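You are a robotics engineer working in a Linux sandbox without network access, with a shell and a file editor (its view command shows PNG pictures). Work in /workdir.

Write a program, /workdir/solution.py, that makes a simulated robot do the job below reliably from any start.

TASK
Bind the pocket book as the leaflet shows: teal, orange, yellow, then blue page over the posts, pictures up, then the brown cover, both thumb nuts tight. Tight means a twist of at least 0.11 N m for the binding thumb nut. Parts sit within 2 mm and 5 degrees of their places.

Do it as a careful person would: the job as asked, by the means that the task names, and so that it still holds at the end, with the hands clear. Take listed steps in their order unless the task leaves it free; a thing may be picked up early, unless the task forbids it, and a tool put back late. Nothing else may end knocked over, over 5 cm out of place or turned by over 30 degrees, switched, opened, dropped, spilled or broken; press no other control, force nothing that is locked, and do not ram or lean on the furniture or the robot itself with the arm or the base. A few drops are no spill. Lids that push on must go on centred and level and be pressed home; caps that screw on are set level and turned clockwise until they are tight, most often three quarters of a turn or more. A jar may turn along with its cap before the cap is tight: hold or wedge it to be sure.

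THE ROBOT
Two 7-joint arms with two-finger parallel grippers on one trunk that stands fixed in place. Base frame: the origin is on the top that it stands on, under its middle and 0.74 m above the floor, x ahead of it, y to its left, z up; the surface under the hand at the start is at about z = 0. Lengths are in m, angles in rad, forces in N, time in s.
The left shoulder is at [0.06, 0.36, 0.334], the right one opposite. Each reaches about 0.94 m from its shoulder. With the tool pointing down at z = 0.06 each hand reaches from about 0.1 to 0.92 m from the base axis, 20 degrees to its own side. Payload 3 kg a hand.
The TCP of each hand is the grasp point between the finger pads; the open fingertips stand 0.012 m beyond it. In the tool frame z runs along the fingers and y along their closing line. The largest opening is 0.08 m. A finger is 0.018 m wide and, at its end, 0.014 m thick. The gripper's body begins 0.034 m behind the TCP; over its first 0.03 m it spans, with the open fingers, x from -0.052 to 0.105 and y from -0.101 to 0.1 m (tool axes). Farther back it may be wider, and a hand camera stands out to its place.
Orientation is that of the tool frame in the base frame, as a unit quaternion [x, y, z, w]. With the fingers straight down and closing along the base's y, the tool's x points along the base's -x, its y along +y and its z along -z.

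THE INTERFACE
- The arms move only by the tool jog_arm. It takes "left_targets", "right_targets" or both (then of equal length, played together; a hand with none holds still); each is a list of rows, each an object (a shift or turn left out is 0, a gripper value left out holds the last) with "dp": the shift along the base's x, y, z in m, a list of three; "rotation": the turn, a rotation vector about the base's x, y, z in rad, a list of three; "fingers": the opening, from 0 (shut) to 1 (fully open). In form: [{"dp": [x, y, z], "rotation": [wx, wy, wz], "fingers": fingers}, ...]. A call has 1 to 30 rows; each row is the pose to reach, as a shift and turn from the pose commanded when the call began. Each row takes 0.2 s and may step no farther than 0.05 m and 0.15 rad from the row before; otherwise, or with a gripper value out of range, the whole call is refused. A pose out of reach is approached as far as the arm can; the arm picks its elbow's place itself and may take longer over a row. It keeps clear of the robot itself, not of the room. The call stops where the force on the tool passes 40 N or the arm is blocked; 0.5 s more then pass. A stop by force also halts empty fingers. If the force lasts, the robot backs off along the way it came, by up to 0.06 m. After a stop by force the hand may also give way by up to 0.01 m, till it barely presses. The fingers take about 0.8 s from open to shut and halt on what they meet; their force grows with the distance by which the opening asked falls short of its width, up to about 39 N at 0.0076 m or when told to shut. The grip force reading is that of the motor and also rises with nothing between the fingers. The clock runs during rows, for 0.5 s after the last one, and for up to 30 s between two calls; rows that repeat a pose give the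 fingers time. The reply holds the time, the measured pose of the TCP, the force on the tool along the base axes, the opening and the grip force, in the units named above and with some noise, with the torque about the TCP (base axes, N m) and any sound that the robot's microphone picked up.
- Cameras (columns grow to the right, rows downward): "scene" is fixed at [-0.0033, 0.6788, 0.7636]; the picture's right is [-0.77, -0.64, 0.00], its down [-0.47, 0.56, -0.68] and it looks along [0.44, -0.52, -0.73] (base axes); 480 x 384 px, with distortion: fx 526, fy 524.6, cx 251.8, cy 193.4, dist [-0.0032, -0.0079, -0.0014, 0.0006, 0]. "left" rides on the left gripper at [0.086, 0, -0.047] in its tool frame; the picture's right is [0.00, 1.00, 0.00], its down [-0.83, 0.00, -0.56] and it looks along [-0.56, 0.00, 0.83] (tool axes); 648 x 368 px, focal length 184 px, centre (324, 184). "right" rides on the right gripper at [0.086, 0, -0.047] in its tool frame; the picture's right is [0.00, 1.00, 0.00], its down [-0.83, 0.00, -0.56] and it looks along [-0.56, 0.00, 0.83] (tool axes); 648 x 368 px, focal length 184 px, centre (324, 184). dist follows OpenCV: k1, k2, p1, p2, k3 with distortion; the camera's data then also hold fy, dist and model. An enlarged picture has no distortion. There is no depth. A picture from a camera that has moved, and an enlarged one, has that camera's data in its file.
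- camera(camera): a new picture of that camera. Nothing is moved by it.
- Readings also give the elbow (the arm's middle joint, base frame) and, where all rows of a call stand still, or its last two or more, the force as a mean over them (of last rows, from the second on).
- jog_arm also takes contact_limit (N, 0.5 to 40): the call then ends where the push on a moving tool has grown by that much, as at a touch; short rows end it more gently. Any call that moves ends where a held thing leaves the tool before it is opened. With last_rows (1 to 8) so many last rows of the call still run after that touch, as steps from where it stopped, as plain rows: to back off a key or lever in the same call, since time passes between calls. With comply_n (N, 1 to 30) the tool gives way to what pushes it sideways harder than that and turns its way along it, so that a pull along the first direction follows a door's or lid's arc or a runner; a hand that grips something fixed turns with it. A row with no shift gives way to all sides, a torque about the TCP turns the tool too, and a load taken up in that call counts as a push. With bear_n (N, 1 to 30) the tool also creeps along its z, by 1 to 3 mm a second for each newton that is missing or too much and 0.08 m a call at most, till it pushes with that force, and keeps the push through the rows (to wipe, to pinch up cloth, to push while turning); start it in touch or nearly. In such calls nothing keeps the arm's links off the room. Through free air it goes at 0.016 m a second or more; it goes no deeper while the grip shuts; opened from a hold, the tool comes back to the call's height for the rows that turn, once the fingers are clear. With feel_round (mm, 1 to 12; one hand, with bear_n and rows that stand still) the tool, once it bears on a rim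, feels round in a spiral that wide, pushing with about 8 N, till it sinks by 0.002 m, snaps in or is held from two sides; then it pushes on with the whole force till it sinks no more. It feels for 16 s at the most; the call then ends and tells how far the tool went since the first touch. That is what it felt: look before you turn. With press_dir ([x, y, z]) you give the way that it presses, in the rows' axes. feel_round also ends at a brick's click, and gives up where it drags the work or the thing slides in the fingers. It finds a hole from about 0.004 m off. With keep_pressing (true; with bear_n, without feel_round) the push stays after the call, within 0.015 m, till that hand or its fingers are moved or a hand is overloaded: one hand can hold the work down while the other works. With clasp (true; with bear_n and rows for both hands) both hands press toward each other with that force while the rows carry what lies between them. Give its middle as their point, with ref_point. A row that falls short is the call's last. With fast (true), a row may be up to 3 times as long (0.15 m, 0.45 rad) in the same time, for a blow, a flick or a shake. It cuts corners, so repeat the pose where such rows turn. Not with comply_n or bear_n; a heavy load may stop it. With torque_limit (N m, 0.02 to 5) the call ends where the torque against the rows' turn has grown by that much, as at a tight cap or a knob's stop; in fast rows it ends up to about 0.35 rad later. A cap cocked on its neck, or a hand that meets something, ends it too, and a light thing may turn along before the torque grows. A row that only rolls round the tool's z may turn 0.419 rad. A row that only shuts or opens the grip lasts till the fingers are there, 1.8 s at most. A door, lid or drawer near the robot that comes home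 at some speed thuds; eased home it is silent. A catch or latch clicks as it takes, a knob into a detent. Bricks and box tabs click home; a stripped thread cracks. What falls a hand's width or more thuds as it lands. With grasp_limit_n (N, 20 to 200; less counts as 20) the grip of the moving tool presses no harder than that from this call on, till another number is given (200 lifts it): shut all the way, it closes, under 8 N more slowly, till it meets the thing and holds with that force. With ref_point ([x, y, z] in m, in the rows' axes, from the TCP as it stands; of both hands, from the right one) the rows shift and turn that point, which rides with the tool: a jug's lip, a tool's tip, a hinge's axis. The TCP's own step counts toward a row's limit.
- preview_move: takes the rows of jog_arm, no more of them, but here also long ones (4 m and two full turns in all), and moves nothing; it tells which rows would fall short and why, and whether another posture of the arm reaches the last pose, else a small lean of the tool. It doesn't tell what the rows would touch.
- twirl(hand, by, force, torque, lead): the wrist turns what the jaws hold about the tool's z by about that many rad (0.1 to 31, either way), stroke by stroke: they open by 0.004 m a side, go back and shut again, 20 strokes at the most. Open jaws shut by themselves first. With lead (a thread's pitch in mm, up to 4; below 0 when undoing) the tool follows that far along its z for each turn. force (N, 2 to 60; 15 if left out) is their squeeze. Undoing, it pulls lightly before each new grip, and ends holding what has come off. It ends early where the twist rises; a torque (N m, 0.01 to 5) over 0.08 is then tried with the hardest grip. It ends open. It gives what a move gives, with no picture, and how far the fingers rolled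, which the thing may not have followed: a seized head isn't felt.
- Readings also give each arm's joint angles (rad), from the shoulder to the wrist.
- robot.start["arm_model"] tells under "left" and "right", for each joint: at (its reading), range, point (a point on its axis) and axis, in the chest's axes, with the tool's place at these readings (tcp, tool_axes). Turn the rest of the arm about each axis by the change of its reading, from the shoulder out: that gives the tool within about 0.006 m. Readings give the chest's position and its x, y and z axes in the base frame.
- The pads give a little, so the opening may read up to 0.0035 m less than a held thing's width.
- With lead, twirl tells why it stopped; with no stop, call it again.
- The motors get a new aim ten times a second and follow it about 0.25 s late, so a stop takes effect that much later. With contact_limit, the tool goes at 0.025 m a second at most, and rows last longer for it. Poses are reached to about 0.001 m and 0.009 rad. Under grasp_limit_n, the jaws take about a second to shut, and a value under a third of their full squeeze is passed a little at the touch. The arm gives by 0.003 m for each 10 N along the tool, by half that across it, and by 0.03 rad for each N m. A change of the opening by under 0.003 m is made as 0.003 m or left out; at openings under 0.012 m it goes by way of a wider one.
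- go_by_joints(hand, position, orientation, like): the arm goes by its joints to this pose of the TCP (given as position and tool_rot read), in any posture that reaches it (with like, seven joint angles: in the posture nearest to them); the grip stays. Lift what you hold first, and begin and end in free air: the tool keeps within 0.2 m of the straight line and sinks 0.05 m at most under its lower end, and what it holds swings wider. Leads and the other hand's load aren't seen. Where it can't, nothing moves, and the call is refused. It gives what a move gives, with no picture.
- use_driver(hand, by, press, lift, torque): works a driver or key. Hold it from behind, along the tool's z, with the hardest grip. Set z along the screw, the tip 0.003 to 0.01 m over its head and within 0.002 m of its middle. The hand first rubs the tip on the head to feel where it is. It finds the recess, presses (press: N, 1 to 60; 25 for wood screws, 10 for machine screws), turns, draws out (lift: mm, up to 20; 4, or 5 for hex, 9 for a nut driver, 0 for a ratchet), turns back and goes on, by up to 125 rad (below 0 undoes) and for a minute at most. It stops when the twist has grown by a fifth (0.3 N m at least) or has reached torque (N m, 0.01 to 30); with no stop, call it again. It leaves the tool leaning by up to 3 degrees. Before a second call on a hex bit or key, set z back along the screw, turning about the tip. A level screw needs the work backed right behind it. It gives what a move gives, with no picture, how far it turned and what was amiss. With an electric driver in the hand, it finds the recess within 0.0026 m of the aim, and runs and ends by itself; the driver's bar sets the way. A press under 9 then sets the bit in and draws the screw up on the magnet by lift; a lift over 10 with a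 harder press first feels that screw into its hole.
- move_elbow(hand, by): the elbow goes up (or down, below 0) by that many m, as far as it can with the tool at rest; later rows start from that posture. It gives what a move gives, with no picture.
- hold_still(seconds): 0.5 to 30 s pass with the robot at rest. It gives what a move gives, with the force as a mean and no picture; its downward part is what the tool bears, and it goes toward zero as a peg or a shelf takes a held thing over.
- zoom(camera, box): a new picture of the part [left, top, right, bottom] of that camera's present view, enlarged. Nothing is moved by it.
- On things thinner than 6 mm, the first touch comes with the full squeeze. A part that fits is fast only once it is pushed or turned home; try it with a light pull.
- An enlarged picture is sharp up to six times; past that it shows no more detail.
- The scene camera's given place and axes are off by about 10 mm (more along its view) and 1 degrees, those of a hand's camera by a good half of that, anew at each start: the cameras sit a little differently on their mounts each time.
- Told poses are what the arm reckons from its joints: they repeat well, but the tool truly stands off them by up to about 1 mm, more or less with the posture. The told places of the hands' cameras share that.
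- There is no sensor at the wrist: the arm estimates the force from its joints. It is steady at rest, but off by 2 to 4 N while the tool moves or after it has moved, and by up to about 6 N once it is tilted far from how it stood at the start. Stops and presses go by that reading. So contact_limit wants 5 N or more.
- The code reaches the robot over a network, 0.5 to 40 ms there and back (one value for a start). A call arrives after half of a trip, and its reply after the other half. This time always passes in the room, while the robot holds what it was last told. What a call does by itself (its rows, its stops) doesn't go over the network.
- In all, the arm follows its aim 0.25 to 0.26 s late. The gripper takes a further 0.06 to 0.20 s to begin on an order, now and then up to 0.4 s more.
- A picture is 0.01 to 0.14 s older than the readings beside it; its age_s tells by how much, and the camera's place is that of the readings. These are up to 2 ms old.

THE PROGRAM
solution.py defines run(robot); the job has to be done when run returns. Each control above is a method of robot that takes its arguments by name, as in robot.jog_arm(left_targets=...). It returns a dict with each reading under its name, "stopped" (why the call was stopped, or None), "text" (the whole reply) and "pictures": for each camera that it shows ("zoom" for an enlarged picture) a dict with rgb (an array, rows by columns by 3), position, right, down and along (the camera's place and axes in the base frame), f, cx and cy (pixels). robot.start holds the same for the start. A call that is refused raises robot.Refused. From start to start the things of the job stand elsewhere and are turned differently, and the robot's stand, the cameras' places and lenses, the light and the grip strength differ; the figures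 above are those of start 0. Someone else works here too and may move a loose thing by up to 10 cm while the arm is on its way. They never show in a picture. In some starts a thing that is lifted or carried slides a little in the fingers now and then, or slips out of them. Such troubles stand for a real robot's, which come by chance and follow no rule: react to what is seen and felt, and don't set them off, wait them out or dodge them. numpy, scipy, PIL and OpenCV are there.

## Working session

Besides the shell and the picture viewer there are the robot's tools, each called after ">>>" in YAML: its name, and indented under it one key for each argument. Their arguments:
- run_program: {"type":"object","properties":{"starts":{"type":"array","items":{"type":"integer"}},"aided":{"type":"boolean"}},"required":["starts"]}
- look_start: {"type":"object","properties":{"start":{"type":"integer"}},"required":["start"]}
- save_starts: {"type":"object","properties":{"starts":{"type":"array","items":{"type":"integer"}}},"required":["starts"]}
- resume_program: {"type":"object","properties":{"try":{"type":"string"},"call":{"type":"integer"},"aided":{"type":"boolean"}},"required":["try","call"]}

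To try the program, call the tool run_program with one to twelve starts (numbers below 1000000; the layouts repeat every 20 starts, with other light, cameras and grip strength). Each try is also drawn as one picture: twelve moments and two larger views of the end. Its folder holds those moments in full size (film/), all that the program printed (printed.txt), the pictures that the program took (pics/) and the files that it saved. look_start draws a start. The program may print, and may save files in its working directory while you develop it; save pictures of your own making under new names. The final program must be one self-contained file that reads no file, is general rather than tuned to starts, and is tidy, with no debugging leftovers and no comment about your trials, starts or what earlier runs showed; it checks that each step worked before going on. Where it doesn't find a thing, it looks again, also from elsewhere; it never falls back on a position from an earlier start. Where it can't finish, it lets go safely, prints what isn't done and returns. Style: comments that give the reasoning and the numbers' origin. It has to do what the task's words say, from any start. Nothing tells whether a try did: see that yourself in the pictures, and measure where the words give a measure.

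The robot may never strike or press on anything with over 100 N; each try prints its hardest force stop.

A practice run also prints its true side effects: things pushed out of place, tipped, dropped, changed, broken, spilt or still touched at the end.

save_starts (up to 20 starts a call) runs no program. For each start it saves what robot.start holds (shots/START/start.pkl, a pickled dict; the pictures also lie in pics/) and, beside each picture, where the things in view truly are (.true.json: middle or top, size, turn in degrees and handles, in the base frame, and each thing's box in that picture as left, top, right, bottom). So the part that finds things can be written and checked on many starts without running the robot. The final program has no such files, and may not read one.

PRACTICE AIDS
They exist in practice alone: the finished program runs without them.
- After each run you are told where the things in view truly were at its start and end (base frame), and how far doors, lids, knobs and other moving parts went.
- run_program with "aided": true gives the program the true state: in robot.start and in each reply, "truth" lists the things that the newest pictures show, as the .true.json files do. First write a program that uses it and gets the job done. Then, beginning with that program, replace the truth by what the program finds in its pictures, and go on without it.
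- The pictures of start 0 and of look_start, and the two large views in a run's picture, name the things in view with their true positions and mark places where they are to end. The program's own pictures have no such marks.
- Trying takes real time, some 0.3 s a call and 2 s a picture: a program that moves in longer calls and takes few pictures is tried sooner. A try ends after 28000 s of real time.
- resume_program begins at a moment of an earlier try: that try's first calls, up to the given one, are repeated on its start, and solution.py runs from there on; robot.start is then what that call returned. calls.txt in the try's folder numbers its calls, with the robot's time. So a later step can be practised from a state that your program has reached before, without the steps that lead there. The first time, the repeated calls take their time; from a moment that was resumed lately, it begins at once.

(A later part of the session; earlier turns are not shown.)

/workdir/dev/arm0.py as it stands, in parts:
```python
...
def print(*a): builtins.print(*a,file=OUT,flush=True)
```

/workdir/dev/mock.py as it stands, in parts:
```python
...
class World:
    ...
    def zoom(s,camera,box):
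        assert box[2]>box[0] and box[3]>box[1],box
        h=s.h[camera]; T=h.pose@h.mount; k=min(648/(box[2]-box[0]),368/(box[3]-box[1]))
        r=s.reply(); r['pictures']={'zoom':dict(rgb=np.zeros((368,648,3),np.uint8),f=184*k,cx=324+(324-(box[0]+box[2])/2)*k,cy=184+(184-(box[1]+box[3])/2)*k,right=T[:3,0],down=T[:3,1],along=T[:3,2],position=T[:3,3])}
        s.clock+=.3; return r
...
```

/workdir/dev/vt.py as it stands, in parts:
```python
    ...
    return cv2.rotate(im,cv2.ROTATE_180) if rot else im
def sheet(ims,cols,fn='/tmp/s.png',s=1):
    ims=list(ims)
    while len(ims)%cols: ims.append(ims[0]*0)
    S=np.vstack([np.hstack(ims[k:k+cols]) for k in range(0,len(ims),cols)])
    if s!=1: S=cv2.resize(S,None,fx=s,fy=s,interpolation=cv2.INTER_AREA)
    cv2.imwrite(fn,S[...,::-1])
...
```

>>> run_program:
  starts: [105,110,111,112]

```text
start 105: the program ran to its end; ended at 811 s after 738 calls; force stops 0; side effects: none; picture: runs/045_start105/film.png
truly, at the start (base frame, m): back cover with posts middle [0.32, 0.111, 0.033], turned -89.0 degrees; teal tabbed page middle [0.317, 0.293, 0.019], turned -89.0 degrees; orange tabbed page middle [0.324, -0.079, 0.019], turned -89.0 degrees; yellow tabbed page middle [0.315, 0.377, 0.019], turned -89.0 degrees; blue tabbed page middle [0.322, 0.005, 0.019], turned -89.0 degrees; brown front cover middle [0.318, 0.213, 0.019], turned -89.0 degrees; binding thumb nut middle [0.26, -0.184, 0.016], turned -85.0 degrees; binding thumb nut middle [0.418, -0.133, 0.016], turned -135.0 degrees; binding leaflet middle [0.605, 0.088, 0.133], turned -91.0 degrees; binding project board middle [0.32, 0.111, 0.01], turned -89.0 degrees; ball of twine middle [0.645, -0.555, 0.035], turned 90.0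 degrees
truly, at the end (base frame, m): back cover with posts middle [0.32, 0.112, 0.033], turned -88.0 degrees; teal tabbed page middle [0.32, 0.108, 0.024], turned -88.0 degrees; orange tabbed page middle [0.32, 0.108, 0.027], turned -88.0 degrees; yellow tabbed page middle [0.32, 0.108, 0.03], turned -88.0 degrees; blue tabbed page middle [0.32, 0.108, 0.033], turned -88.0 degrees; brown front cover middle [0.32, 0.112, 0.037], turned -88.0 degrees; binding thumb nut middle [0.281, 0.127, 0.046], turned 85.0 degrees; binding thumb nut middle [0.357, 0.129, 0.046], turned 151.0 degrees
Setback: the right hand was stopped: stopped in row 4 (right hand): the held thing left the tool; the commanded pose is now the measured one
Setback: no loose nut is to be seen
The pads slip on the nut after 8 strokes.
The pads slip on the nut after 9 strokes.
The pads slip on the nut after 0 strokes.
The book is bound, and both nuts are tight.

start 110: the program ran to its end; ended at 889 s after 807 calls; force stops 0; side effects: none; picture: runs/045_start110/film.png
truly, at the start (base frame, m): back cover with posts middle [0.32, 0.125, 0.033], turned -90.0 degrees; teal tabbed page middle [0.32, 0.307, 0.019], turned -90.0 degrees; orange tabbed page middle [0.32, -0.065, 0.019], turned -90.0 degrees; yellow tabbed page middle [0.32, 0.391, 0.019], turned -90.0 degrees; blue tabbed page middle [0.32, 0.019, 0.019], turned -90.0 degrees; brown front cover middle [0.32, 0.227, 0.019], turned -90.0 degrees; binding thumb nut middle [0.343, -0.204, 0.007], turned 55.0 degrees; binding leaflet middle [0.61, 0.068, 0.133], turned -90.0 degrees; binding project board middle [0.32, 0.125, 0.01], turned -90.0 degrees; ball of twine middle [0.645, -0.555, 0.035], turned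 90.0 degrees
truly, at the end (base frame, m): back cover with posts middle [0.32, 0.125, 0.033], turned -90.0 degrees; teal tabbed page middle [0.321, 0.121, 0.024], turned -91.0 degrees; orange tabbed page middle [0.32, 0.121, 0.027], turned -91.0 degrees; yellow tabbed page middle [0.32, 0.121, 0.03], turned -90.0 degrees; blue tabbed page middle [0.32, 0.121, 0.033], turned -90.0 degrees; brown front cover middle [0.32, 0.125, 0.037], turned -90.0 degrees; binding thumb nut middle [0.359, 0.14, 0.046], turned 179.0 degrees; binding thumb nut middle [0.283, 0.141, 0.046], turned 2.0 degrees; art brush middle [0.632, 0.79, 0.125], turned -175.0 degrees
The pads slip on the nut after 10 strokes.
The pads slip on the nut after 13 strokes.
The pads slip on the nut after 2 strokes.
The pads slip on the nut after 0 strokes.
The book is bound, and both nuts are tight.

start 111: the program ran to its end; ended at 876 s after 813 calls; force stops 0; side effects: none; picture: runs/045_start111/film.png
truly, at the start (base frame, m): back cover with posts middle [0.32, 0.125, 0.033], turned -90.0 degrees; teal tabbed page middle [0.32, 0.307, 0.019], turned -90.0 degrees; orange tabbed page middle [0.32, -0.065, 0.019], turned -90.0 degrees; yellow tabbed page middle [0.32, 0.391, 0.019], turned -90.0 degrees; blue tabbed page middle [0.32, 0.019, 0.019], turned -90.0 degrees; brown front cover middle [0.32, 0.227, 0.019], turned -90.0 degrees; binding thumb nut middle [0.207, -0.085, 0.011], turned -91.0 degrees; binding thumb nut middle [0.429, -0.257, 0.007], turned -11.0 degrees; binding leaflet middle [0.611, 0.116, 0.133], turned -92.0 degrees; binding project board middle [0.32, 0.125, 0.01], turned -90.0 degrees
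truly, at the end (base frame, m): back cover with posts middle [0.32, 0.125, 0.033], turned -90.0 degrees; teal tabbed page middle [0.32, 0.121, 0.024], turned -89.0 degrees; orange tabbed page middle [0.32, 0.122, 0.027], turned -90.0 degrees; yellow tabbed page middle [0.32, 0.122, 0.03], turned -90.0 degrees; blue tabbed page middle [0.32, 0.122, 0.033], turned -90.0 degrees; brown front cover middle [0.32, 0.126, 0.037], turned -90.0 degrees; binding thumb nut middle [0.358, 0.142, 0.046], turned 101.0 degrees; binding thumb nut middle [0.282, 0.141, 0.046], turned -61.0 degrees; art brush middle [0.632, 0.79, 0.125], turned -175.0 degrees; art brush middle [0.625, 0.8, 0.126], turned -172.0 degrees
Setback: a finger met something beside the nut
Setback: the nut isn't where it was
Setback: the book has moved
The pads slip on the nut after 11 strokes.
The pads slip on the nut after 13 strokes.
The pads slip on the nut after 0 strokes.
The book is bound, and both nuts are tight.

start 112: the program ran to its end; ended at 719 s after 628 calls; force stops 0; side effects: none; picture: runs/045_start112/film.png
truly, at the start (base frame, m): back cover with posts middle [0.27, 0.075, 0.033], turned -90.0 degrees; teal tabbed page middle [0.27, 0.257, 0.019], turned -90.0 degrees; orange tabbed page middle [0.27, -0.115, 0.019], turned -90.0 degrees; yellow tabbed page middle [0.27, 0.341, 0.019], turned -90.0 degrees; blue tabbed page middle [0.27, -0.031, 0.019], turned -90.0 degrees; brown front cover middle [0.27, 0.177, 0.019], turned -90.0 degrees; binding thumb nut middle [0.153, 0.059, 0.007], turned 79.0 degrees; binding thumb nut middle [0.351, -0.228, 0.016], turned 100.0 degrees; binding leaflet middle [0.577, 0.027, 0.133], turned -91.0 degrees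; binding project board middle [0.27, 0.075, 0.01], turned -90.0 degrees
truly, at the end (base frame, m): back cover with posts middle [0.27, 0.076, 0.033], turned -91.0 degrees; teal tabbed page middle [0.27, 0.072, 0.024], turned -91.0 degrees; orange tabbed page middle [0.27, 0.072, 0.027], turned -91.0 degrees; yellow tabbed page middle [0.269, 0.072, 0.03], turned -91.0 degrees; blue tabbed page middle [0.269, 0.072, 0.033], turned -91.0 degrees; brown front cover middle [0.269, 0.076, 0.037], turned -91.0 degrees; binding thumb nut middle [0.308, 0.092, 0.046], turned 161.0 degrees; binding thumb nut middle [0.232, 0.093, 0.046], turned 49.0 degrees; tall glass middle [0.597, 0.754, 0.075], turned 90.0 degrees
The pads slip on the nut after 8 strokes.
The pads slip on the nut after 9 strokes.
The pads slip on the nut after 0 strokes.
The book is bound, and both nuts are tight.
```

```bash
cd /workdir; python3 - <<'E'
import cv2,numpy as np,glob
ims=[cv2.imread(f'/workdir/runs/045_start{s}/film.png')[600:1000,0:640] for s in (105,110,111,112)]
cv2.imwrite('/tmp/ends.png',np.vstack([np.hstack(ims[:2]),np.hstack(ims[2:])]))
ims=[]
for s in (105,110,111,112):
    P=sorted(glob.glob(f'/workdir/runs/045_start{s}/pics/*.png')); print(len(P),P[-1])
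    ims.append(cv2.resize(cv2.imread(P[-1]),(648,368)))
cv2.imwrite('/tmp/last.png',np.vstack([np.hstack(ims[:2]),np.hstack(ims[2:])]))
E
grep -n -i "stop" runs/045_start111/calls.txt | head -30 | cut -c1-220
```

```text
152 /workdir/runs/045_start105/pics/787_zoom.png
141 /workdir/runs/045_start110/pics/857_zoom.png
159 /workdir/runs/045_start111/pics/863_zoom.png
126 /workdir/runs/045_start112/pics/672_zoom.png
```

View /tmp/ends.png

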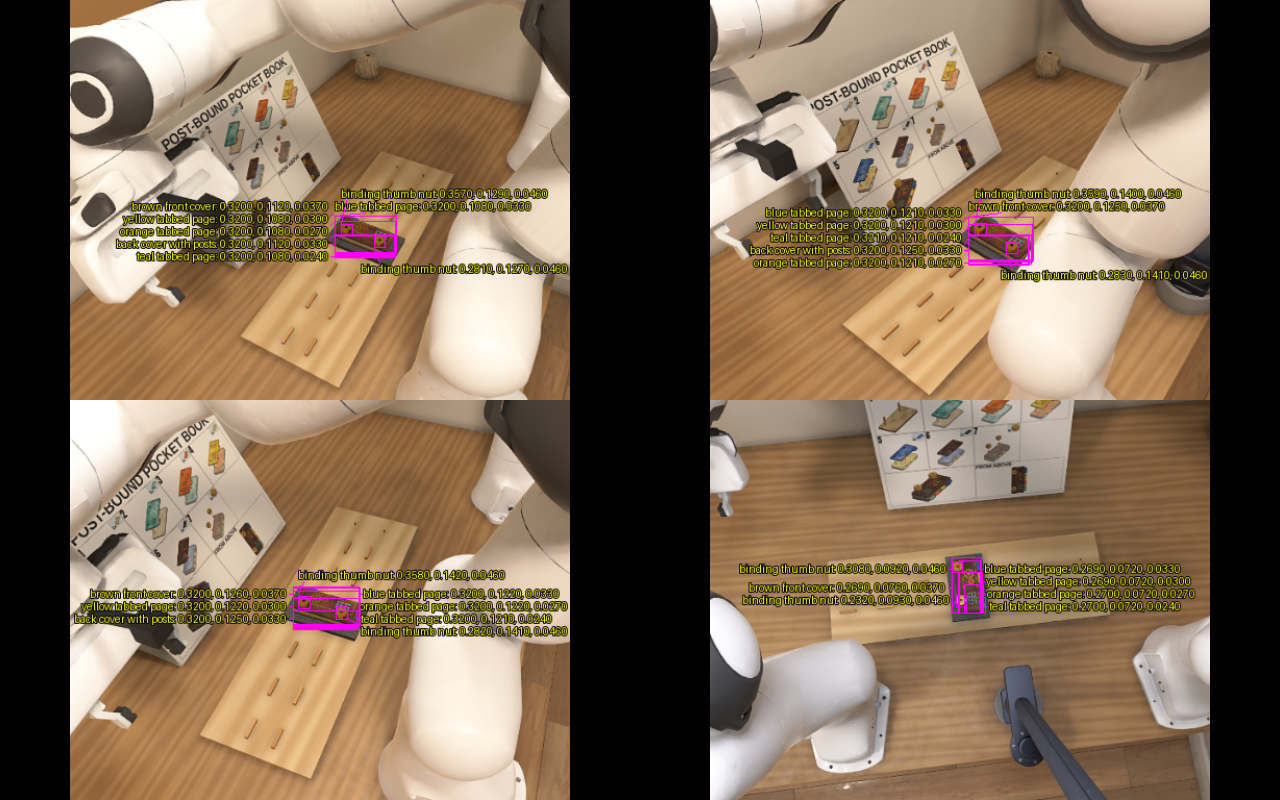

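View /tmp/last.png

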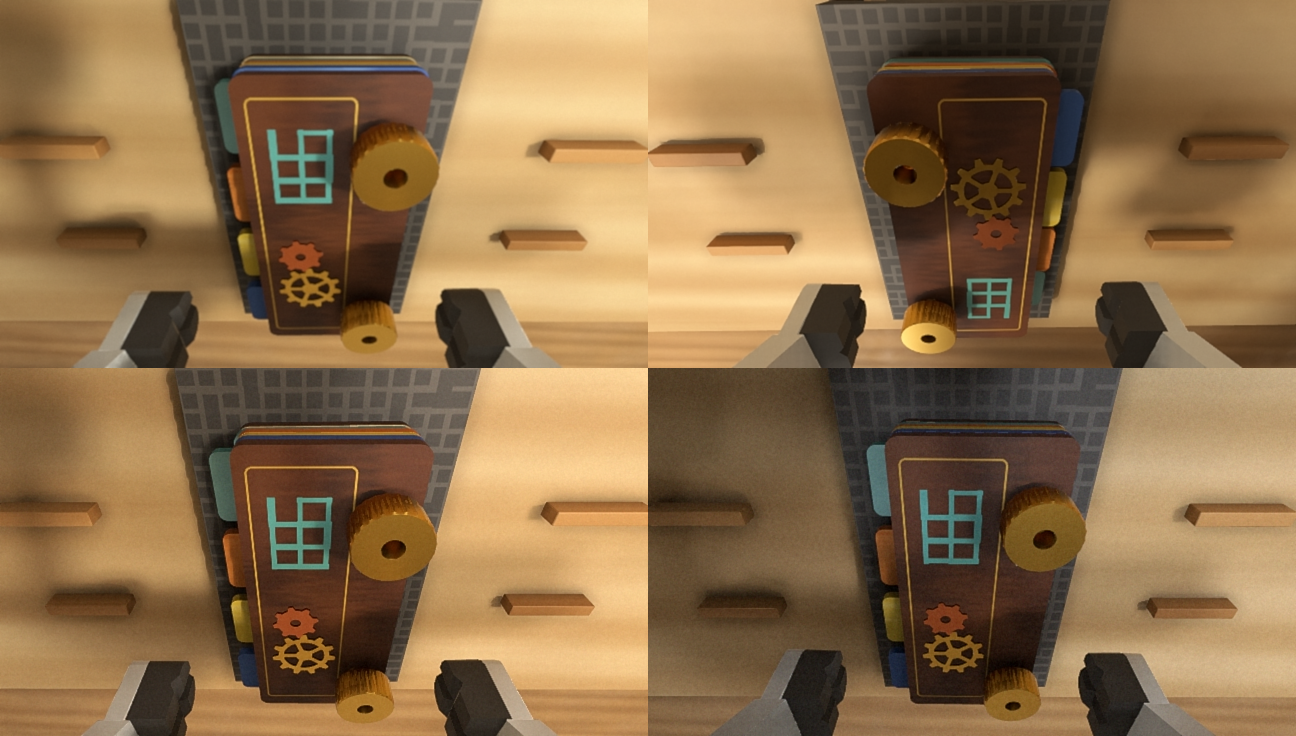

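```bash
cd /workdir; head -c 600 runs/045_start111/calls.txt; echo; awk '{print}' runs/045_start111/calls.txt | sed -n '150,330p' | cut -c1-110 | awk '{printf "%s | ", $0} NR%3==0{print ""}' | cut -c1-260; ls runs/045_start111/pics | tr '\n' ' ' | sed 's/_zoom.png//g'
```

```text
1 1.2 s jog_arm
2 2.3 s jog_arm
3 2.3 s preview_move
4 4.0 s jog_arm
5 4.1 s preview_move
6 5.8 s jog_arm
7 5.8 s zoom
8 5.8 s zoom
9 5.8 s zoom
10 9.1 s preview_move
11 13.0 s jog_arm
12 13.0 s zoom
13 13.0 s preview_move
14 14.8 s jog_arm
15 14.8 s zoom
16 14.8 s preview_move
17 17.3 s jog_arm
18 17.3 s zoom
19 17.4 s preview_move
20 19.1 s jog_arm
21 19.1 s zoom
22 29.1 s preview_move
23 31.3 s jog_arm
24 31.3 s preview_move
25 31.3 s zoom
26 33.0 s jog_arm
27 34.4 s jog_arm
28 34.4 s zoom
29 35.7 s jog_arm
30 35.8 s preview_move
31 37.9 s jog_arm
32 37.9 s zoom
33 38.0 s preview_move
34 39
150 136.6 s preview_move | 151 136.6 s preview_move | 152 136.7 s preview_move | 
153 136.7 s preview_move | 154 136.8 s preview_move | 155 136.8 s preview_move | 
156 136.9 s preview_move | 157 138.0 s move_elbow | 158 138.0 s preview_move | 
159 138.0 s preview_move | 160 138.0 s preview_move | 161 138.1 s preview_move | 
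162 138.1 s preview_move | 163 138.2 s preview_move | 164 138.2 s preview_move | 
165 138.3 s preview_move | 166 138.3 s preview_move | 167 138.3 s preview_move | 
168 140.7 s jog_arm | 169 140.7 s zoom | 170 140.7 s preview_move | 
171 143.6 s jog_arm | 172 143.6 s zoom | 173 143.6 s preview_move | 
174 146.6 s jog_arm | 175 146.6 s zoom | 176 156.3 s preview_move | 
177 158.4 s jog_arm | 178 158.5 s zoom | 179 158.5 s zoom | 
180 158.5 s zoom | 181 159.4 s preview_move | 182 162.6 s jog_arm | 
183 162.6 s zoom | 184 162.7 s preview_move | 185 165.6 s jog_arm | 
186 165.6 s zoom | 187 165.9 s preview_move | 188 167.2 s jog_arm | 
189 167.2 s preview_move | 190 167.2 s zoom | 191 169.0 s jog_arm | 
192 170.3 s jog_arm | 193 170.3 s zoom | 194 172.3 s jog_arm | 
195 172.3 s preview_move | 196 178.0 s jog_arm | 197 178.0 s zoom | 
198 178.1 s zoom | 199 179.2 s jog_arm | 200 180.8 s jog_arm | 
201 181.7 s jog_arm | 202 182.6 s jog_arm | 203 184.7 s jog_arm | 
204 185.6 s jog_arm | 205 186.5 s jog_arm | 206 186.5 s zoom | 
207 188.3 s jog_arm | 208 191.6 s jog_arm | 209 192.5 s jog_arm | 
210 193.2 s jog_arm | 211 193.3 s zoom | 212 196.4 s jog_arm | 
213 196.4 s zoom | 214 198.0 s jog_arm | 215 201.3 s jog_arm | 
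216 202.2 s jog_arm | 217 203.0 s jog_arm | 218 203.0 s zoom | 
219 206.2 s jog_arm | 220 206.2 s zoom | 221 207.8 s jog_arm | 
222 211.1 s jog_arm | 223 212.0 s jog_arm | 224 212.7 s jog_arm | 
225 212.8 s zoom | 226 215.9 s jog_arm | 227 215.9 s zoom | 
228 217.7 s jog_arm | 229 221.0 s jog_arm | 230 221.9 s jog_arm | 
231 222.6 s jog_arm | 232 222.7 s zoom | 233 225.9 s jog_arm | 
234 225.9 s zoom | 235 227.4 s jog_arm | 236 230.8 s jog_arm | 
237 231.7 s jog_arm | 238 232.4 s jog_arm | 239 232.4 s zoom | 
240 235.6 s jog_arm | 241 235.6 s zoom | 242 237.2 s jog_arm | 
243 240.5 s jog_arm | 244 241.4 s jog_arm | 245 242.1 s jog_arm | 
246 242.1 s zoom | 247 245.3 s jog_arm | 248 245.3 s zoom | 
249 247.0 s jog_arm | 250 250.2 s jog_arm | 251 251.1 s jog_arm | 
252 251.8 s jog_arm | 253 251.8 s zoom | 254 254.7 s jog_arm | 
255 254.8 s zoom | 256 255.9 s jog_arm | 257 256.0 s preview_move | 
258 262.5 s jog_arm | 259 263.2 s jog_arm | 260 263.2 s zoom | 
261 263.2 s zoom | 262 263.2 s zoom | 263 264.1 s preview_move | 
264 267.0 s jog_arm | 265 267.0 s zoom | 266 267.1 s preview_move | 
267 269.7 s jog_arm | 268 269.7 s zoom | 269 271.7 s preview_move | 
270 273.6 s jog_arm | 271 273.6 s preview_move | 272 273.7 s zoom | 
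273 275.4 s jog_arm | 274 276.7 s jog_arm | 275 276.8 s zoom | 
276 277.9 s jog_arm | 277 278.8 s jog_arm | 278 278.9 s preview_move | 
279 282.2 s jog_arm | 280 283.7 s jog_arm | 281 284.8 s jog_arm | 
282 286.0 s jog_arm | 283 286.0 s preview_move | 284 288.1 s jog_arm | 
285 288.1 s zoom | 286 288.2 s preview_move | 287 290.3 s jog_arm | 
288 290.3 s zoom | 289 290.5 s preview_move | 290 292.4 s jog_arm | 
291 292.5 s preview_move | 292 292.5 s zoom | 293 294.2 s jog_arm | 
294 295.6 s jog_arm | 295 296.8 s jog_arm | 296 296.8 s preview_move | 
297 299.1 s jog_arm | 298 299.1 s zoom | 299 299.2 s preview_move | 
300 300.9 s jog_arm | 301 300.9 s zoom | 302 301.4 s preview_move | 
303 302.6 s jog_arm | 304 302.6 s zoom | 305 302.7 s preview_move | 
306 304.4 s jog_arm | 307 304.4 s zoom | 308 304.5 s preview_move | 
309 307.0 s jog_arm | 310 307.1 s zoom | 311 307.1 s zoom | 
312 307.1 s zoom | 313 308.0 s preview_move | 314 310.9 s jog_arm | 
315 310.9 s zoom | 316 311.1 s preview_move | 317 313.2 s jog_arm | 
318 313.2 s zoom | 319 315.8 s preview_move | 320 319.2 s jog_arm | 
321 319.2 s preview_move | 322 319.2 s zoom | 323 319.3 s preview_move | 
324 320.4 s jog_arm | 325 320.4 s zoom | 326 320.6 s preview_move | 
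327 322.3 s jog_arm | 328 322.3 s zoom | 329 322.9 s preview_move | 
330 324.0 s jog_arm | 
000_left.json 000_left.png 000_right.json 000_right.png 000_scene.json 000_scene.png 008_zoom.json 008 009_zoom.json 009 010_zoom.json 010 014_zoom.json 014 017_zoom.json 017 020_zoom.json 020 024_zoom.json 024 029_zoom.json 029 033_zoom.json 033 037_zoom.json 037 040_zoom.json 040 044_zoom.json 044 047_zoom.json 047 050_zoom.json 050 054_zoom.json 054 058_zoom.json 058 063_zoom.json 063 066_zoom.json 066 070_zoom.json 070 072_zoom.json 072 075_zoom.json 075 080_zoom.json 080 083_zoom.json 083 088_zoom.json 088 091_zoom.json 091 095_zoom.json 095 097_zoom.json 097 100_zoom.json 100 105_zoom.json 105 108_zoom.json 108 113_zoom.json 113 116_zoom.json 116 120_zoom.json 120 122_zoom.json 122 125_zoom.json 125 129_zoom.json 129 133_zoom.json 133 137_zoom.json 137 141_zoom.json 141 144_zoom.json 144 147_zoom.json 147 150_zoom.json 150 156_zoom.json 156 157_zoom.json 157 158_zoom.json 158 161_zoom.json 161 164_zoom.json 164 167_zoom.json 167 190_zoom.json 190 193_zoom.json 193 197_zoom.json 197 201_zoom.json 201 202_zoom.json 202 203_zoom.json 203 206_zoom.json 206 210_zoom.json 210 214_zoom.json 214 217_zoom.json 217 222_zoom.json 222 223_zoom.json 223 231_zoom.json 231 237_zoom.json 237 239_zoom.json 239 245_zoom.json 245 247_zoom.json 247 253_zoom.json 253 255_zoom.json 255 260_zoom.json 260 263_zoom.json 263 268_zoom.json 268 270_zoom.json 270 276_zoom.json 276 278_zoom.json 278 283_zoom.json 283 286_zoom.json 286 291_zoom.json 291 292_zoom.json 292 293_zoom.json 293 296_zoom.json 296 300_zoom.json 300 304_zoom.json 304 307_zoom.json 307 318_zoom.json 318 321_zoom.json 321 325_zoom.json 325 331_zoom.json 331 335_zoom.json 335 338_zoom.json 338 341_zoom.json 341 344_zoom.json 344 345_zoom.json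 345 346_zoom.json 346 349_zoom.json 349 352_zoom.json 352 357_zoom.json 357 360_zoom.json 360 363_zoom.json 363 366_zoom.json 366 369_zoom.json 369 372_zoom.json 372 373_zoom.json 373 374_zoom.json 374 377_zoom.json 377 380_zoom.json 380 385_zoom.json 385 388_zoom.json 388 393_zoom.json 393 394_zoom.json 394 403_zoom.json 403 408_zoom.json 408 410_zoom.json 410 417_zoom.json 417 419_zoom.json 419 424_zoom.json 424 426_zoom.json 426 433_zoom.json 433 437_zoom.json 437 440_zoom.json 440 443_zoom.json 443 444_zoom.json 444 445_zoom.json 445 448_zoom.json 448 451_zoom.json 451 455_zoom.json 455 458_zoom.json 458 461_zoom.json 461 468_zoom.json 468 474_zoom.json 474 479_zoom.json 479 481_zoom.json 481 486_zoom.json 486 488_zoom.json 488 494_zoom.json 494 496_zoom.json 496 500_zoom.json 500 507_zoom.json 507 512_zoom.json 512 523_zoom.json 523 526_zoom.json 526 635_zoom.json 635 643_zoom.json 643 651_zoom.json 651 655_zoom.json 655 662_zoom.json 662 665_zoom.json 665 790_zoom.json 790 798_zoom.json 798 805_zoom.json 805 809_zoom.json 809 816_zoom.json 816 820_zoom.json 820 837_zoom.json 837 845_zoom.json 845 852_zoom.json 852 855_zoom.json 855 863_zoom.json 863 
```

```bash
cd /workdir; cat > /tmp/mont.py <<'E'
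import cv2,numpy as np,glob,sys,os
d,a,b=sys.argv[1],int(sys.argv[2]),int(sys.argv[3]); cols=int(sys.argv[4]) if len(sys.argv)>4 else 5
P=[p for p in sorted(glob.glob(f'/workdir/runs/{d}/pics/*zoom.png')) if a<=int(os.path.basename(p).split('_')[0])<=b]
W=1600//cols; H=int(W*368/648); ims=[]
for p in P:
    im=cv2.imread(p); k=min(W/im.shape[1],H/im.shape[0]); im=cv2.resize(im,None,fx=k,fy=k,interpolation=cv2.INTER_AREA)
    c=np.zeros((H,W,3),np.uint8); c[:im.shape[0],:im.shape[1]]=im[:H,:W]; cv2.putText(c,os.path.basename(p)[:3],(3,16),0,.6,(255,255,255),2); ims.append(c)
while len(ims)%cols: ims.append(ims[0]*0)
cv2.imwrite('/tmp/s.png',np.vstack([np.hstack(ims[k:k+cols]) for k in range(0,len(ims),cols)]))
E
python3 /tmp/mont.py 045_start111 291 468 6
```

```text
(no output)
```

View /tmp/s.png

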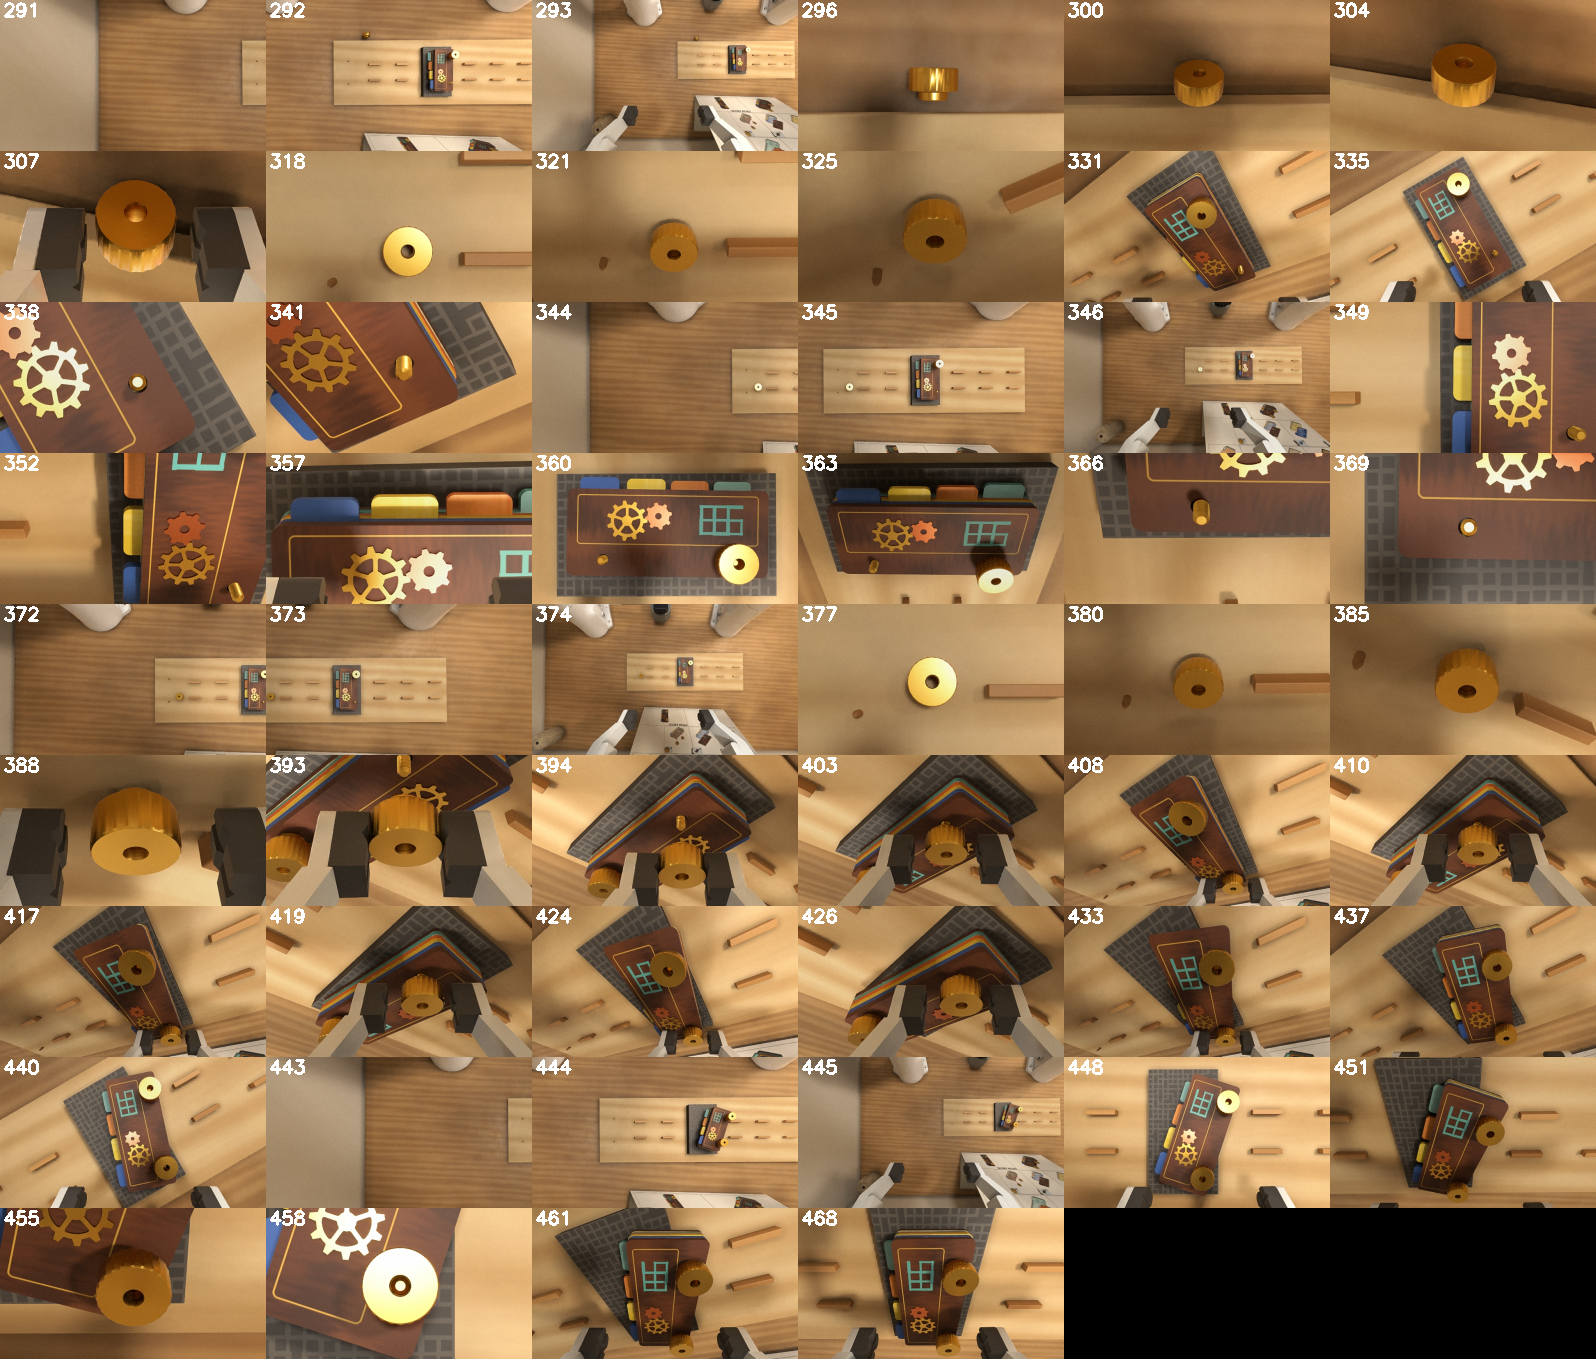

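```bash
cd /workdir; python3 /tmp/mont.py 045_start105 185 330 6
```

```text
(no output)
```

View /tmp/s.png

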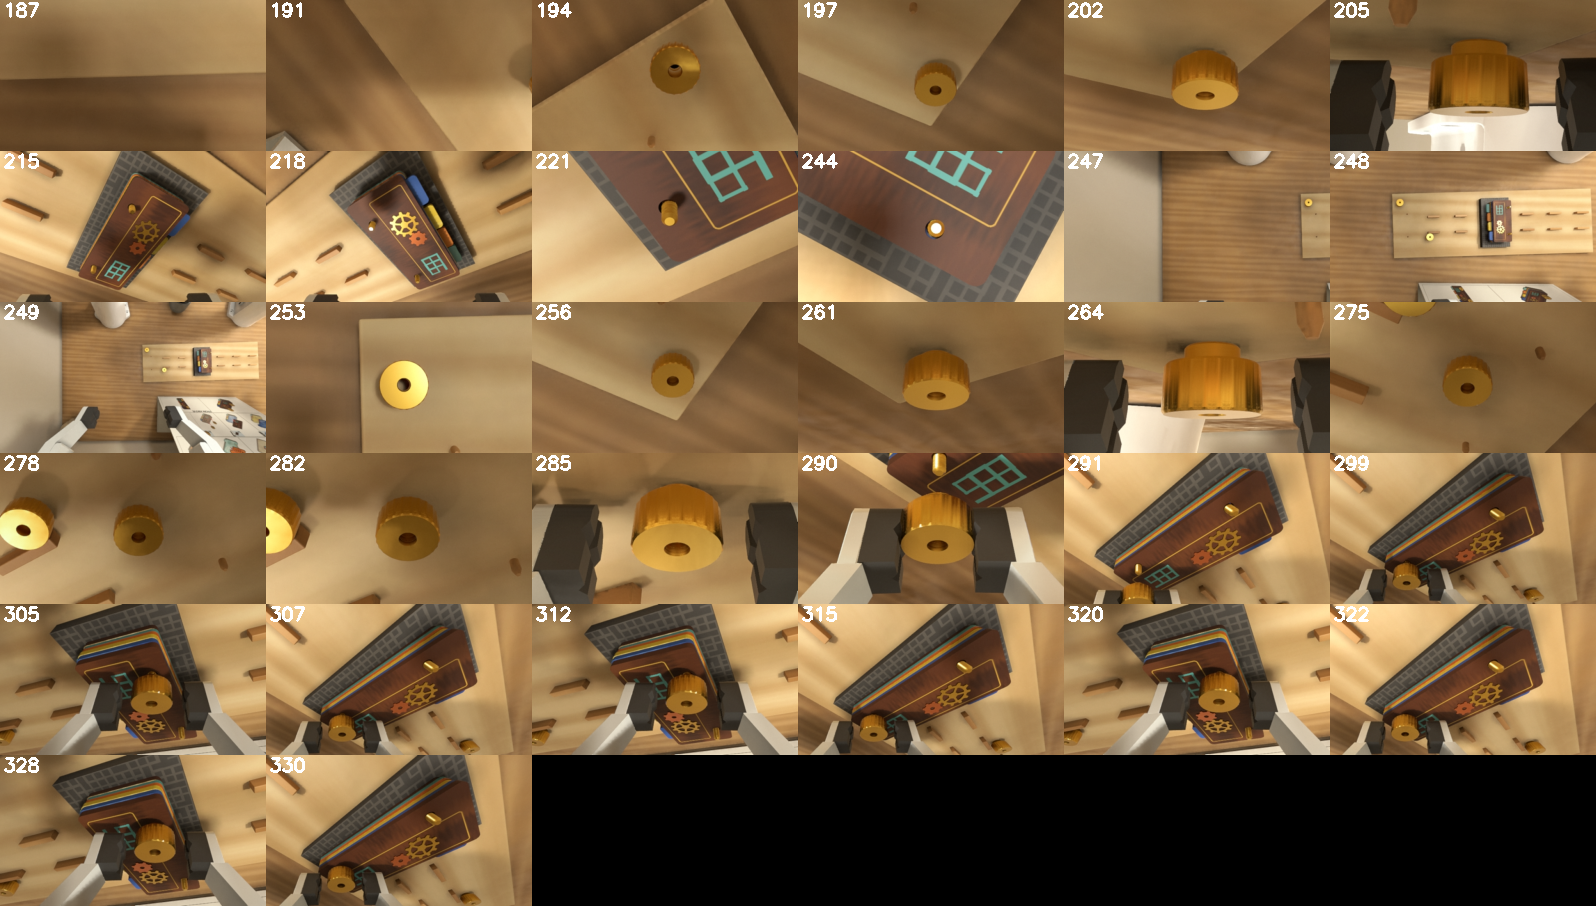

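>>> run_program:
  starts: [113,114,116,124]

```text
start 113: the program ran to its end; ended at 760 s after 675 calls; force stops 0; side effects: none; picture: runs/046_start113/film.png
truly, at the start (base frame, m): back cover with posts middle [0.32, 0.125, 0.033], turned -90.0 degrees; teal tabbed page middle [0.32, 0.307, 0.019], turned -90.0 degrees; orange tabbed page middle [0.32, -0.065, 0.019], turned -90.0 degrees; yellow tabbed page middle [0.32, 0.391, 0.019], turned -90.0 degrees; blue tabbed page middle [0.32, 0.019, 0.019], turned -90.0 degrees; brown front cover middle [0.32, 0.227, 0.019], turned -90.0 degrees; binding thumb nut middle [0.202, -0.102, 0.007], turned 64.0 degrees; binding thumb nut middle [0.392, -0.257, 0.007], turned 177.0 degrees; binding leaflet middle [0.615, 0.048, 0.133], turned -87.0 degrees; ball of twine middle [0.645, -0.555, 0.035], turned 90.0 degrees; binding project board middle [0.32, 0.125, 0.01], turned -90.0 degrees
truly, at the end (base frame, m): back cover with posts middle [0.32, 0.124, 0.033], turned -91.0 degrees; teal tabbed page middle [0.32, 0.12, 0.024], turned -90.0 degrees; orange tabbed page middle [0.321, 0.121, 0.027], turned -90.0 degrees; yellow tabbed page middle [0.321, 0.121, 0.03], turned -90.0 degrees; blue tabbed page middle [0.32, 0.121, 0.033], turned -90.0 degrees; brown front cover middle [0.321, 0.124, 0.037], turned -90.0 degrees; binding thumb nut middle [0.283, 0.14, 0.046], turned -19.0 degrees; binding thumb nut middle [0.359, 0.14, 0.046], turned 167.0 degrees
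The pads slip on the nut after 12 strokes.
The pads slip on the nut after 4 strokes.
The pads slip on the nut after 0 strokes.
The book is bound, and both nuts are tight.

start 114: the program ran to its end; ended at 746 s after 679 calls; force stops 0; side effects: none; picture: runs/046_start114/film.png
truly, at the start (base frame, m): back cover with posts middle [0.32, 0.175, 0.033], turned -90.0 degrees; teal tabbed page middle [0.32, 0.357, 0.019], turned -90.0 degrees; orange tabbed page middle [0.32, -0.015, 0.019], turned -90.0 degrees; yellow tabbed page middle [0.32, 0.441, 0.019], turned -90.0 degrees; blue tabbed page middle [0.32, 0.069, 0.019], turned -90.0 degrees; brown front cover middle [0.32, 0.277, 0.019], turned -90.0 degrees; binding thumb nut middle [0.202, -0.018, 0.007], turned -83.0 degrees; binding thumb nut middle [0.357, -0.183, 0.007], turned -92.0 degrees; binding leaflet middle [0.625, 0.278, 0.133], turned -90.0 degrees; binding project board middle [0.32, 0.175, 0.01], turned -90.0 degrees
truly, at the end (base frame, m): back cover with posts middle [0.319, 0.175, 0.033], turned -90.0 degrees; teal tabbed page middle [0.319, 0.171, 0.024], turned -91.0 degrees; orange tabbed page middle [0.319, 0.171, 0.027], turned -91.0 degrees; yellow tabbed page middle [0.32, 0.171, 0.03], turned -90.0 degrees; blue tabbed page middle [0.32, 0.171, 0.033], turned -90.0 degrees; brown front cover middle [0.32, 0.175, 0.037], turned -90.0 degrees; binding thumb nut middle [0.357, 0.191, 0.046], turned -157.0 degrees; binding thumb nut middle [0.281, 0.191, 0.046], turned -89.0 degrees; binding leaflet middle [0.625, 0.278, 0.133], turned -90.0 degrees; ball of twine middle [0.645, -0.505, 0.035], turned 90.0 degrees
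The pads slip on the nut after 11 strokes.
The pads slip on the nut after 8 strokes.
The pads slip on the nut after 0 strokes.
The book is bound, and both nuts are tight.

start 116: the program ran to its end; ended at 544 s after 526 calls; force stops 1, the hardest at 45 N; side effects: none; picture: runs/046_start116/film.png
truly, at the start (base frame, m): back cover with posts middle [0.32, 0.025, 0.033], turned -90.0 degrees; teal tabbed page middle [0.32, 0.207, 0.019], turned -90.0 degrees; orange tabbed page middle [0.32, -0.165, 0.019], turned -90.0 degrees; yellow tabbed page middle [0.32, 0.291, 0.019], turned -90.0 degrees; blue tabbed page middle [0.32, -0.081, 0.019], turned -90.0 degrees; brown front cover middle [0.32, 0.127, 0.019], turned -90.0 degrees; binding thumb nut middle [0.204, -0.135, 0.007], turned 31.0 degrees; binding thumb nut middle [0.318, -0.336, 0.007], turned -50.0 degrees; binding leaflet middle [0.622, 0.029, 0.133], turned -91.0 degrees; binding project board middle [0.32, 0.025, 0.01], turned -90.0 degrees
truly, at the end (base frame, m): back cover with posts middle [0.312, 0.023, 0.029], turned -82.0 degrees; teal tabbed page middle [0.313, 0.019, 0.021], turned -82.0 degrees; orange tabbed page middle [0.314, 0.018, 0.024], turned -82.0 degrees; yellow tabbed page middle [0.314, 0.019, 0.027], turned -82.0 degrees; blue tabbed page middle [0.313, 0.018, 0.03], turned -82.0 degrees; brown front cover middle [0.312, 0.022, 0.033], turned -82.0 degrees; binding thumb nut middle [0.271, 0.033, 0.043], turned -149.0 degrees; binding thumb nut middle [0.465, -0.07, 0.011], turned 93.0 degrees; tall glass middle [0.646, 0.704, 0.075], turned 90.0 degrees
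Setback: the book has moved
Setback: the nut isn't to be seen on its post
Setback: the right hand was stopped: stopped in row 4 (right hand): the held thing left the tool; the commanded pose is now the measured one
Setback: the nut isn't to be seen on its post
Setback: there is no room for the fingers at the nut
Setback: the book has moved
Setback: the right hand can't reach the book's middle
Setback: the book hasn't come along
Setback: the book can't be made out
Setback: the book can't be made out
Stopped: 10 tries failed. Not on the posts: nothing. Nuts not tight: 2.

start 124: the program ran to its end; ended at 799 s after 683 calls; force stops 0; side effects: none; picture: runs/046_start124/film.png
truly, at the start (base frame, m): back cover with posts middle [0.27, 0.075, 0.033], turned -90.0 degrees; teal tabbed page middle [0.27, 0.257, 0.019], turned -90.0 degrees; orange tabbed page middle [0.27, -0.115, 0.019], turned -90.0 degrees; yellow tabbed page middle [0.27, 0.341, 0.019], turned -90.0 degrees; blue tabbed page middle [0.27, -0.031, 0.019], turned -90.0 degrees; brown front cover middle [0.27, 0.177, 0.019], turned -90.0 degrees; binding thumb nut middle [0.18, -0.035, 0.016], turned 161.0 degrees; binding thumb nut middle [0.422, -0.17, 0.007], turned -172.0 degrees; binding leaflet middle [0.564, 0.062, 0.133], turned -89.0 degrees; binding project board middle [0.27, 0.075, 0.01], turned -90.0 degrees
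truly, at the end (base frame, m): back cover with posts middle [0.271, 0.075, 0.033], turned -91.0 degrees; teal tabbed page middle [0.271, 0.071, 0.024], turned -91.0 degrees; orange tabbed page middle [0.27, 0.071, 0.027], turned -90.0 degrees; yellow tabbed page middle [0.271, 0.071, 0.03], turned -90.0 degrees; blue tabbed page middle [0.271, 0.071, 0.033], turned -90.0 degrees; brown front cover middle [0.27, 0.075, 0.037], turned -90.0 degrees; binding thumb nut middle [0.309, 0.09, 0.046], turned 75.0 degrees; binding thumb nut middle [0.233, 0.091, 0.046], turned 176.0 degrees; tall glass middle [0.597, 0.754, 0.075], turned 90.0 degrees
Setback: the right hand was stopped: stopped in row 5 (right hand): the held thing left the tool; the commanded pose is now the measured one
The pads slip on the nut after 11 strokes.
The pads slip on the nut after 9 strokes.
The pads slip on the nut after 0 strokes.
The book is bound, and both nuts are tight.
```

```bash
cd /workdir; ls runs/046_start116/pics/*zoom.png | sed 's/.*\///; s/_zoom.png//' | tr '\n' ' '; python3 /tmp/mont.py 046_start116 170 370 6; cp /tmp/s.png /tmp/s1.png;  python3 /tmp/mont.py 046_start116 371 700 6
```

```text
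008 009 010 014 017 020 024 029 032 037 040 044 046 049 054 057 062 065 069 071 074 079 082 087 090 094 096 099 104 107 112 115 119 121 124 129 132 137 140 144 146 149 155 156 157 160 163 167 170 173 177 181 182 183 186 191 194 205 208 213 216 221 222 229 230 241 244 248 249 250 253 256 260 263 266 274 279 284 287 290 293 296 297 298 302 306 309 320 323 327 330 335 336 340 350 353 358 361 365 366 370 381 384 388 391 399 402 406 409 413 417 420 423 426 430 431 432 435 438 442 445 448 451 455 456 457 460 463 467 470 474 475 484 487 491 492 493 496 499 503 506 510 513 516 519 522 530 534 537 540 541 542 545 548 551 555 558 559 560 563 566 
```

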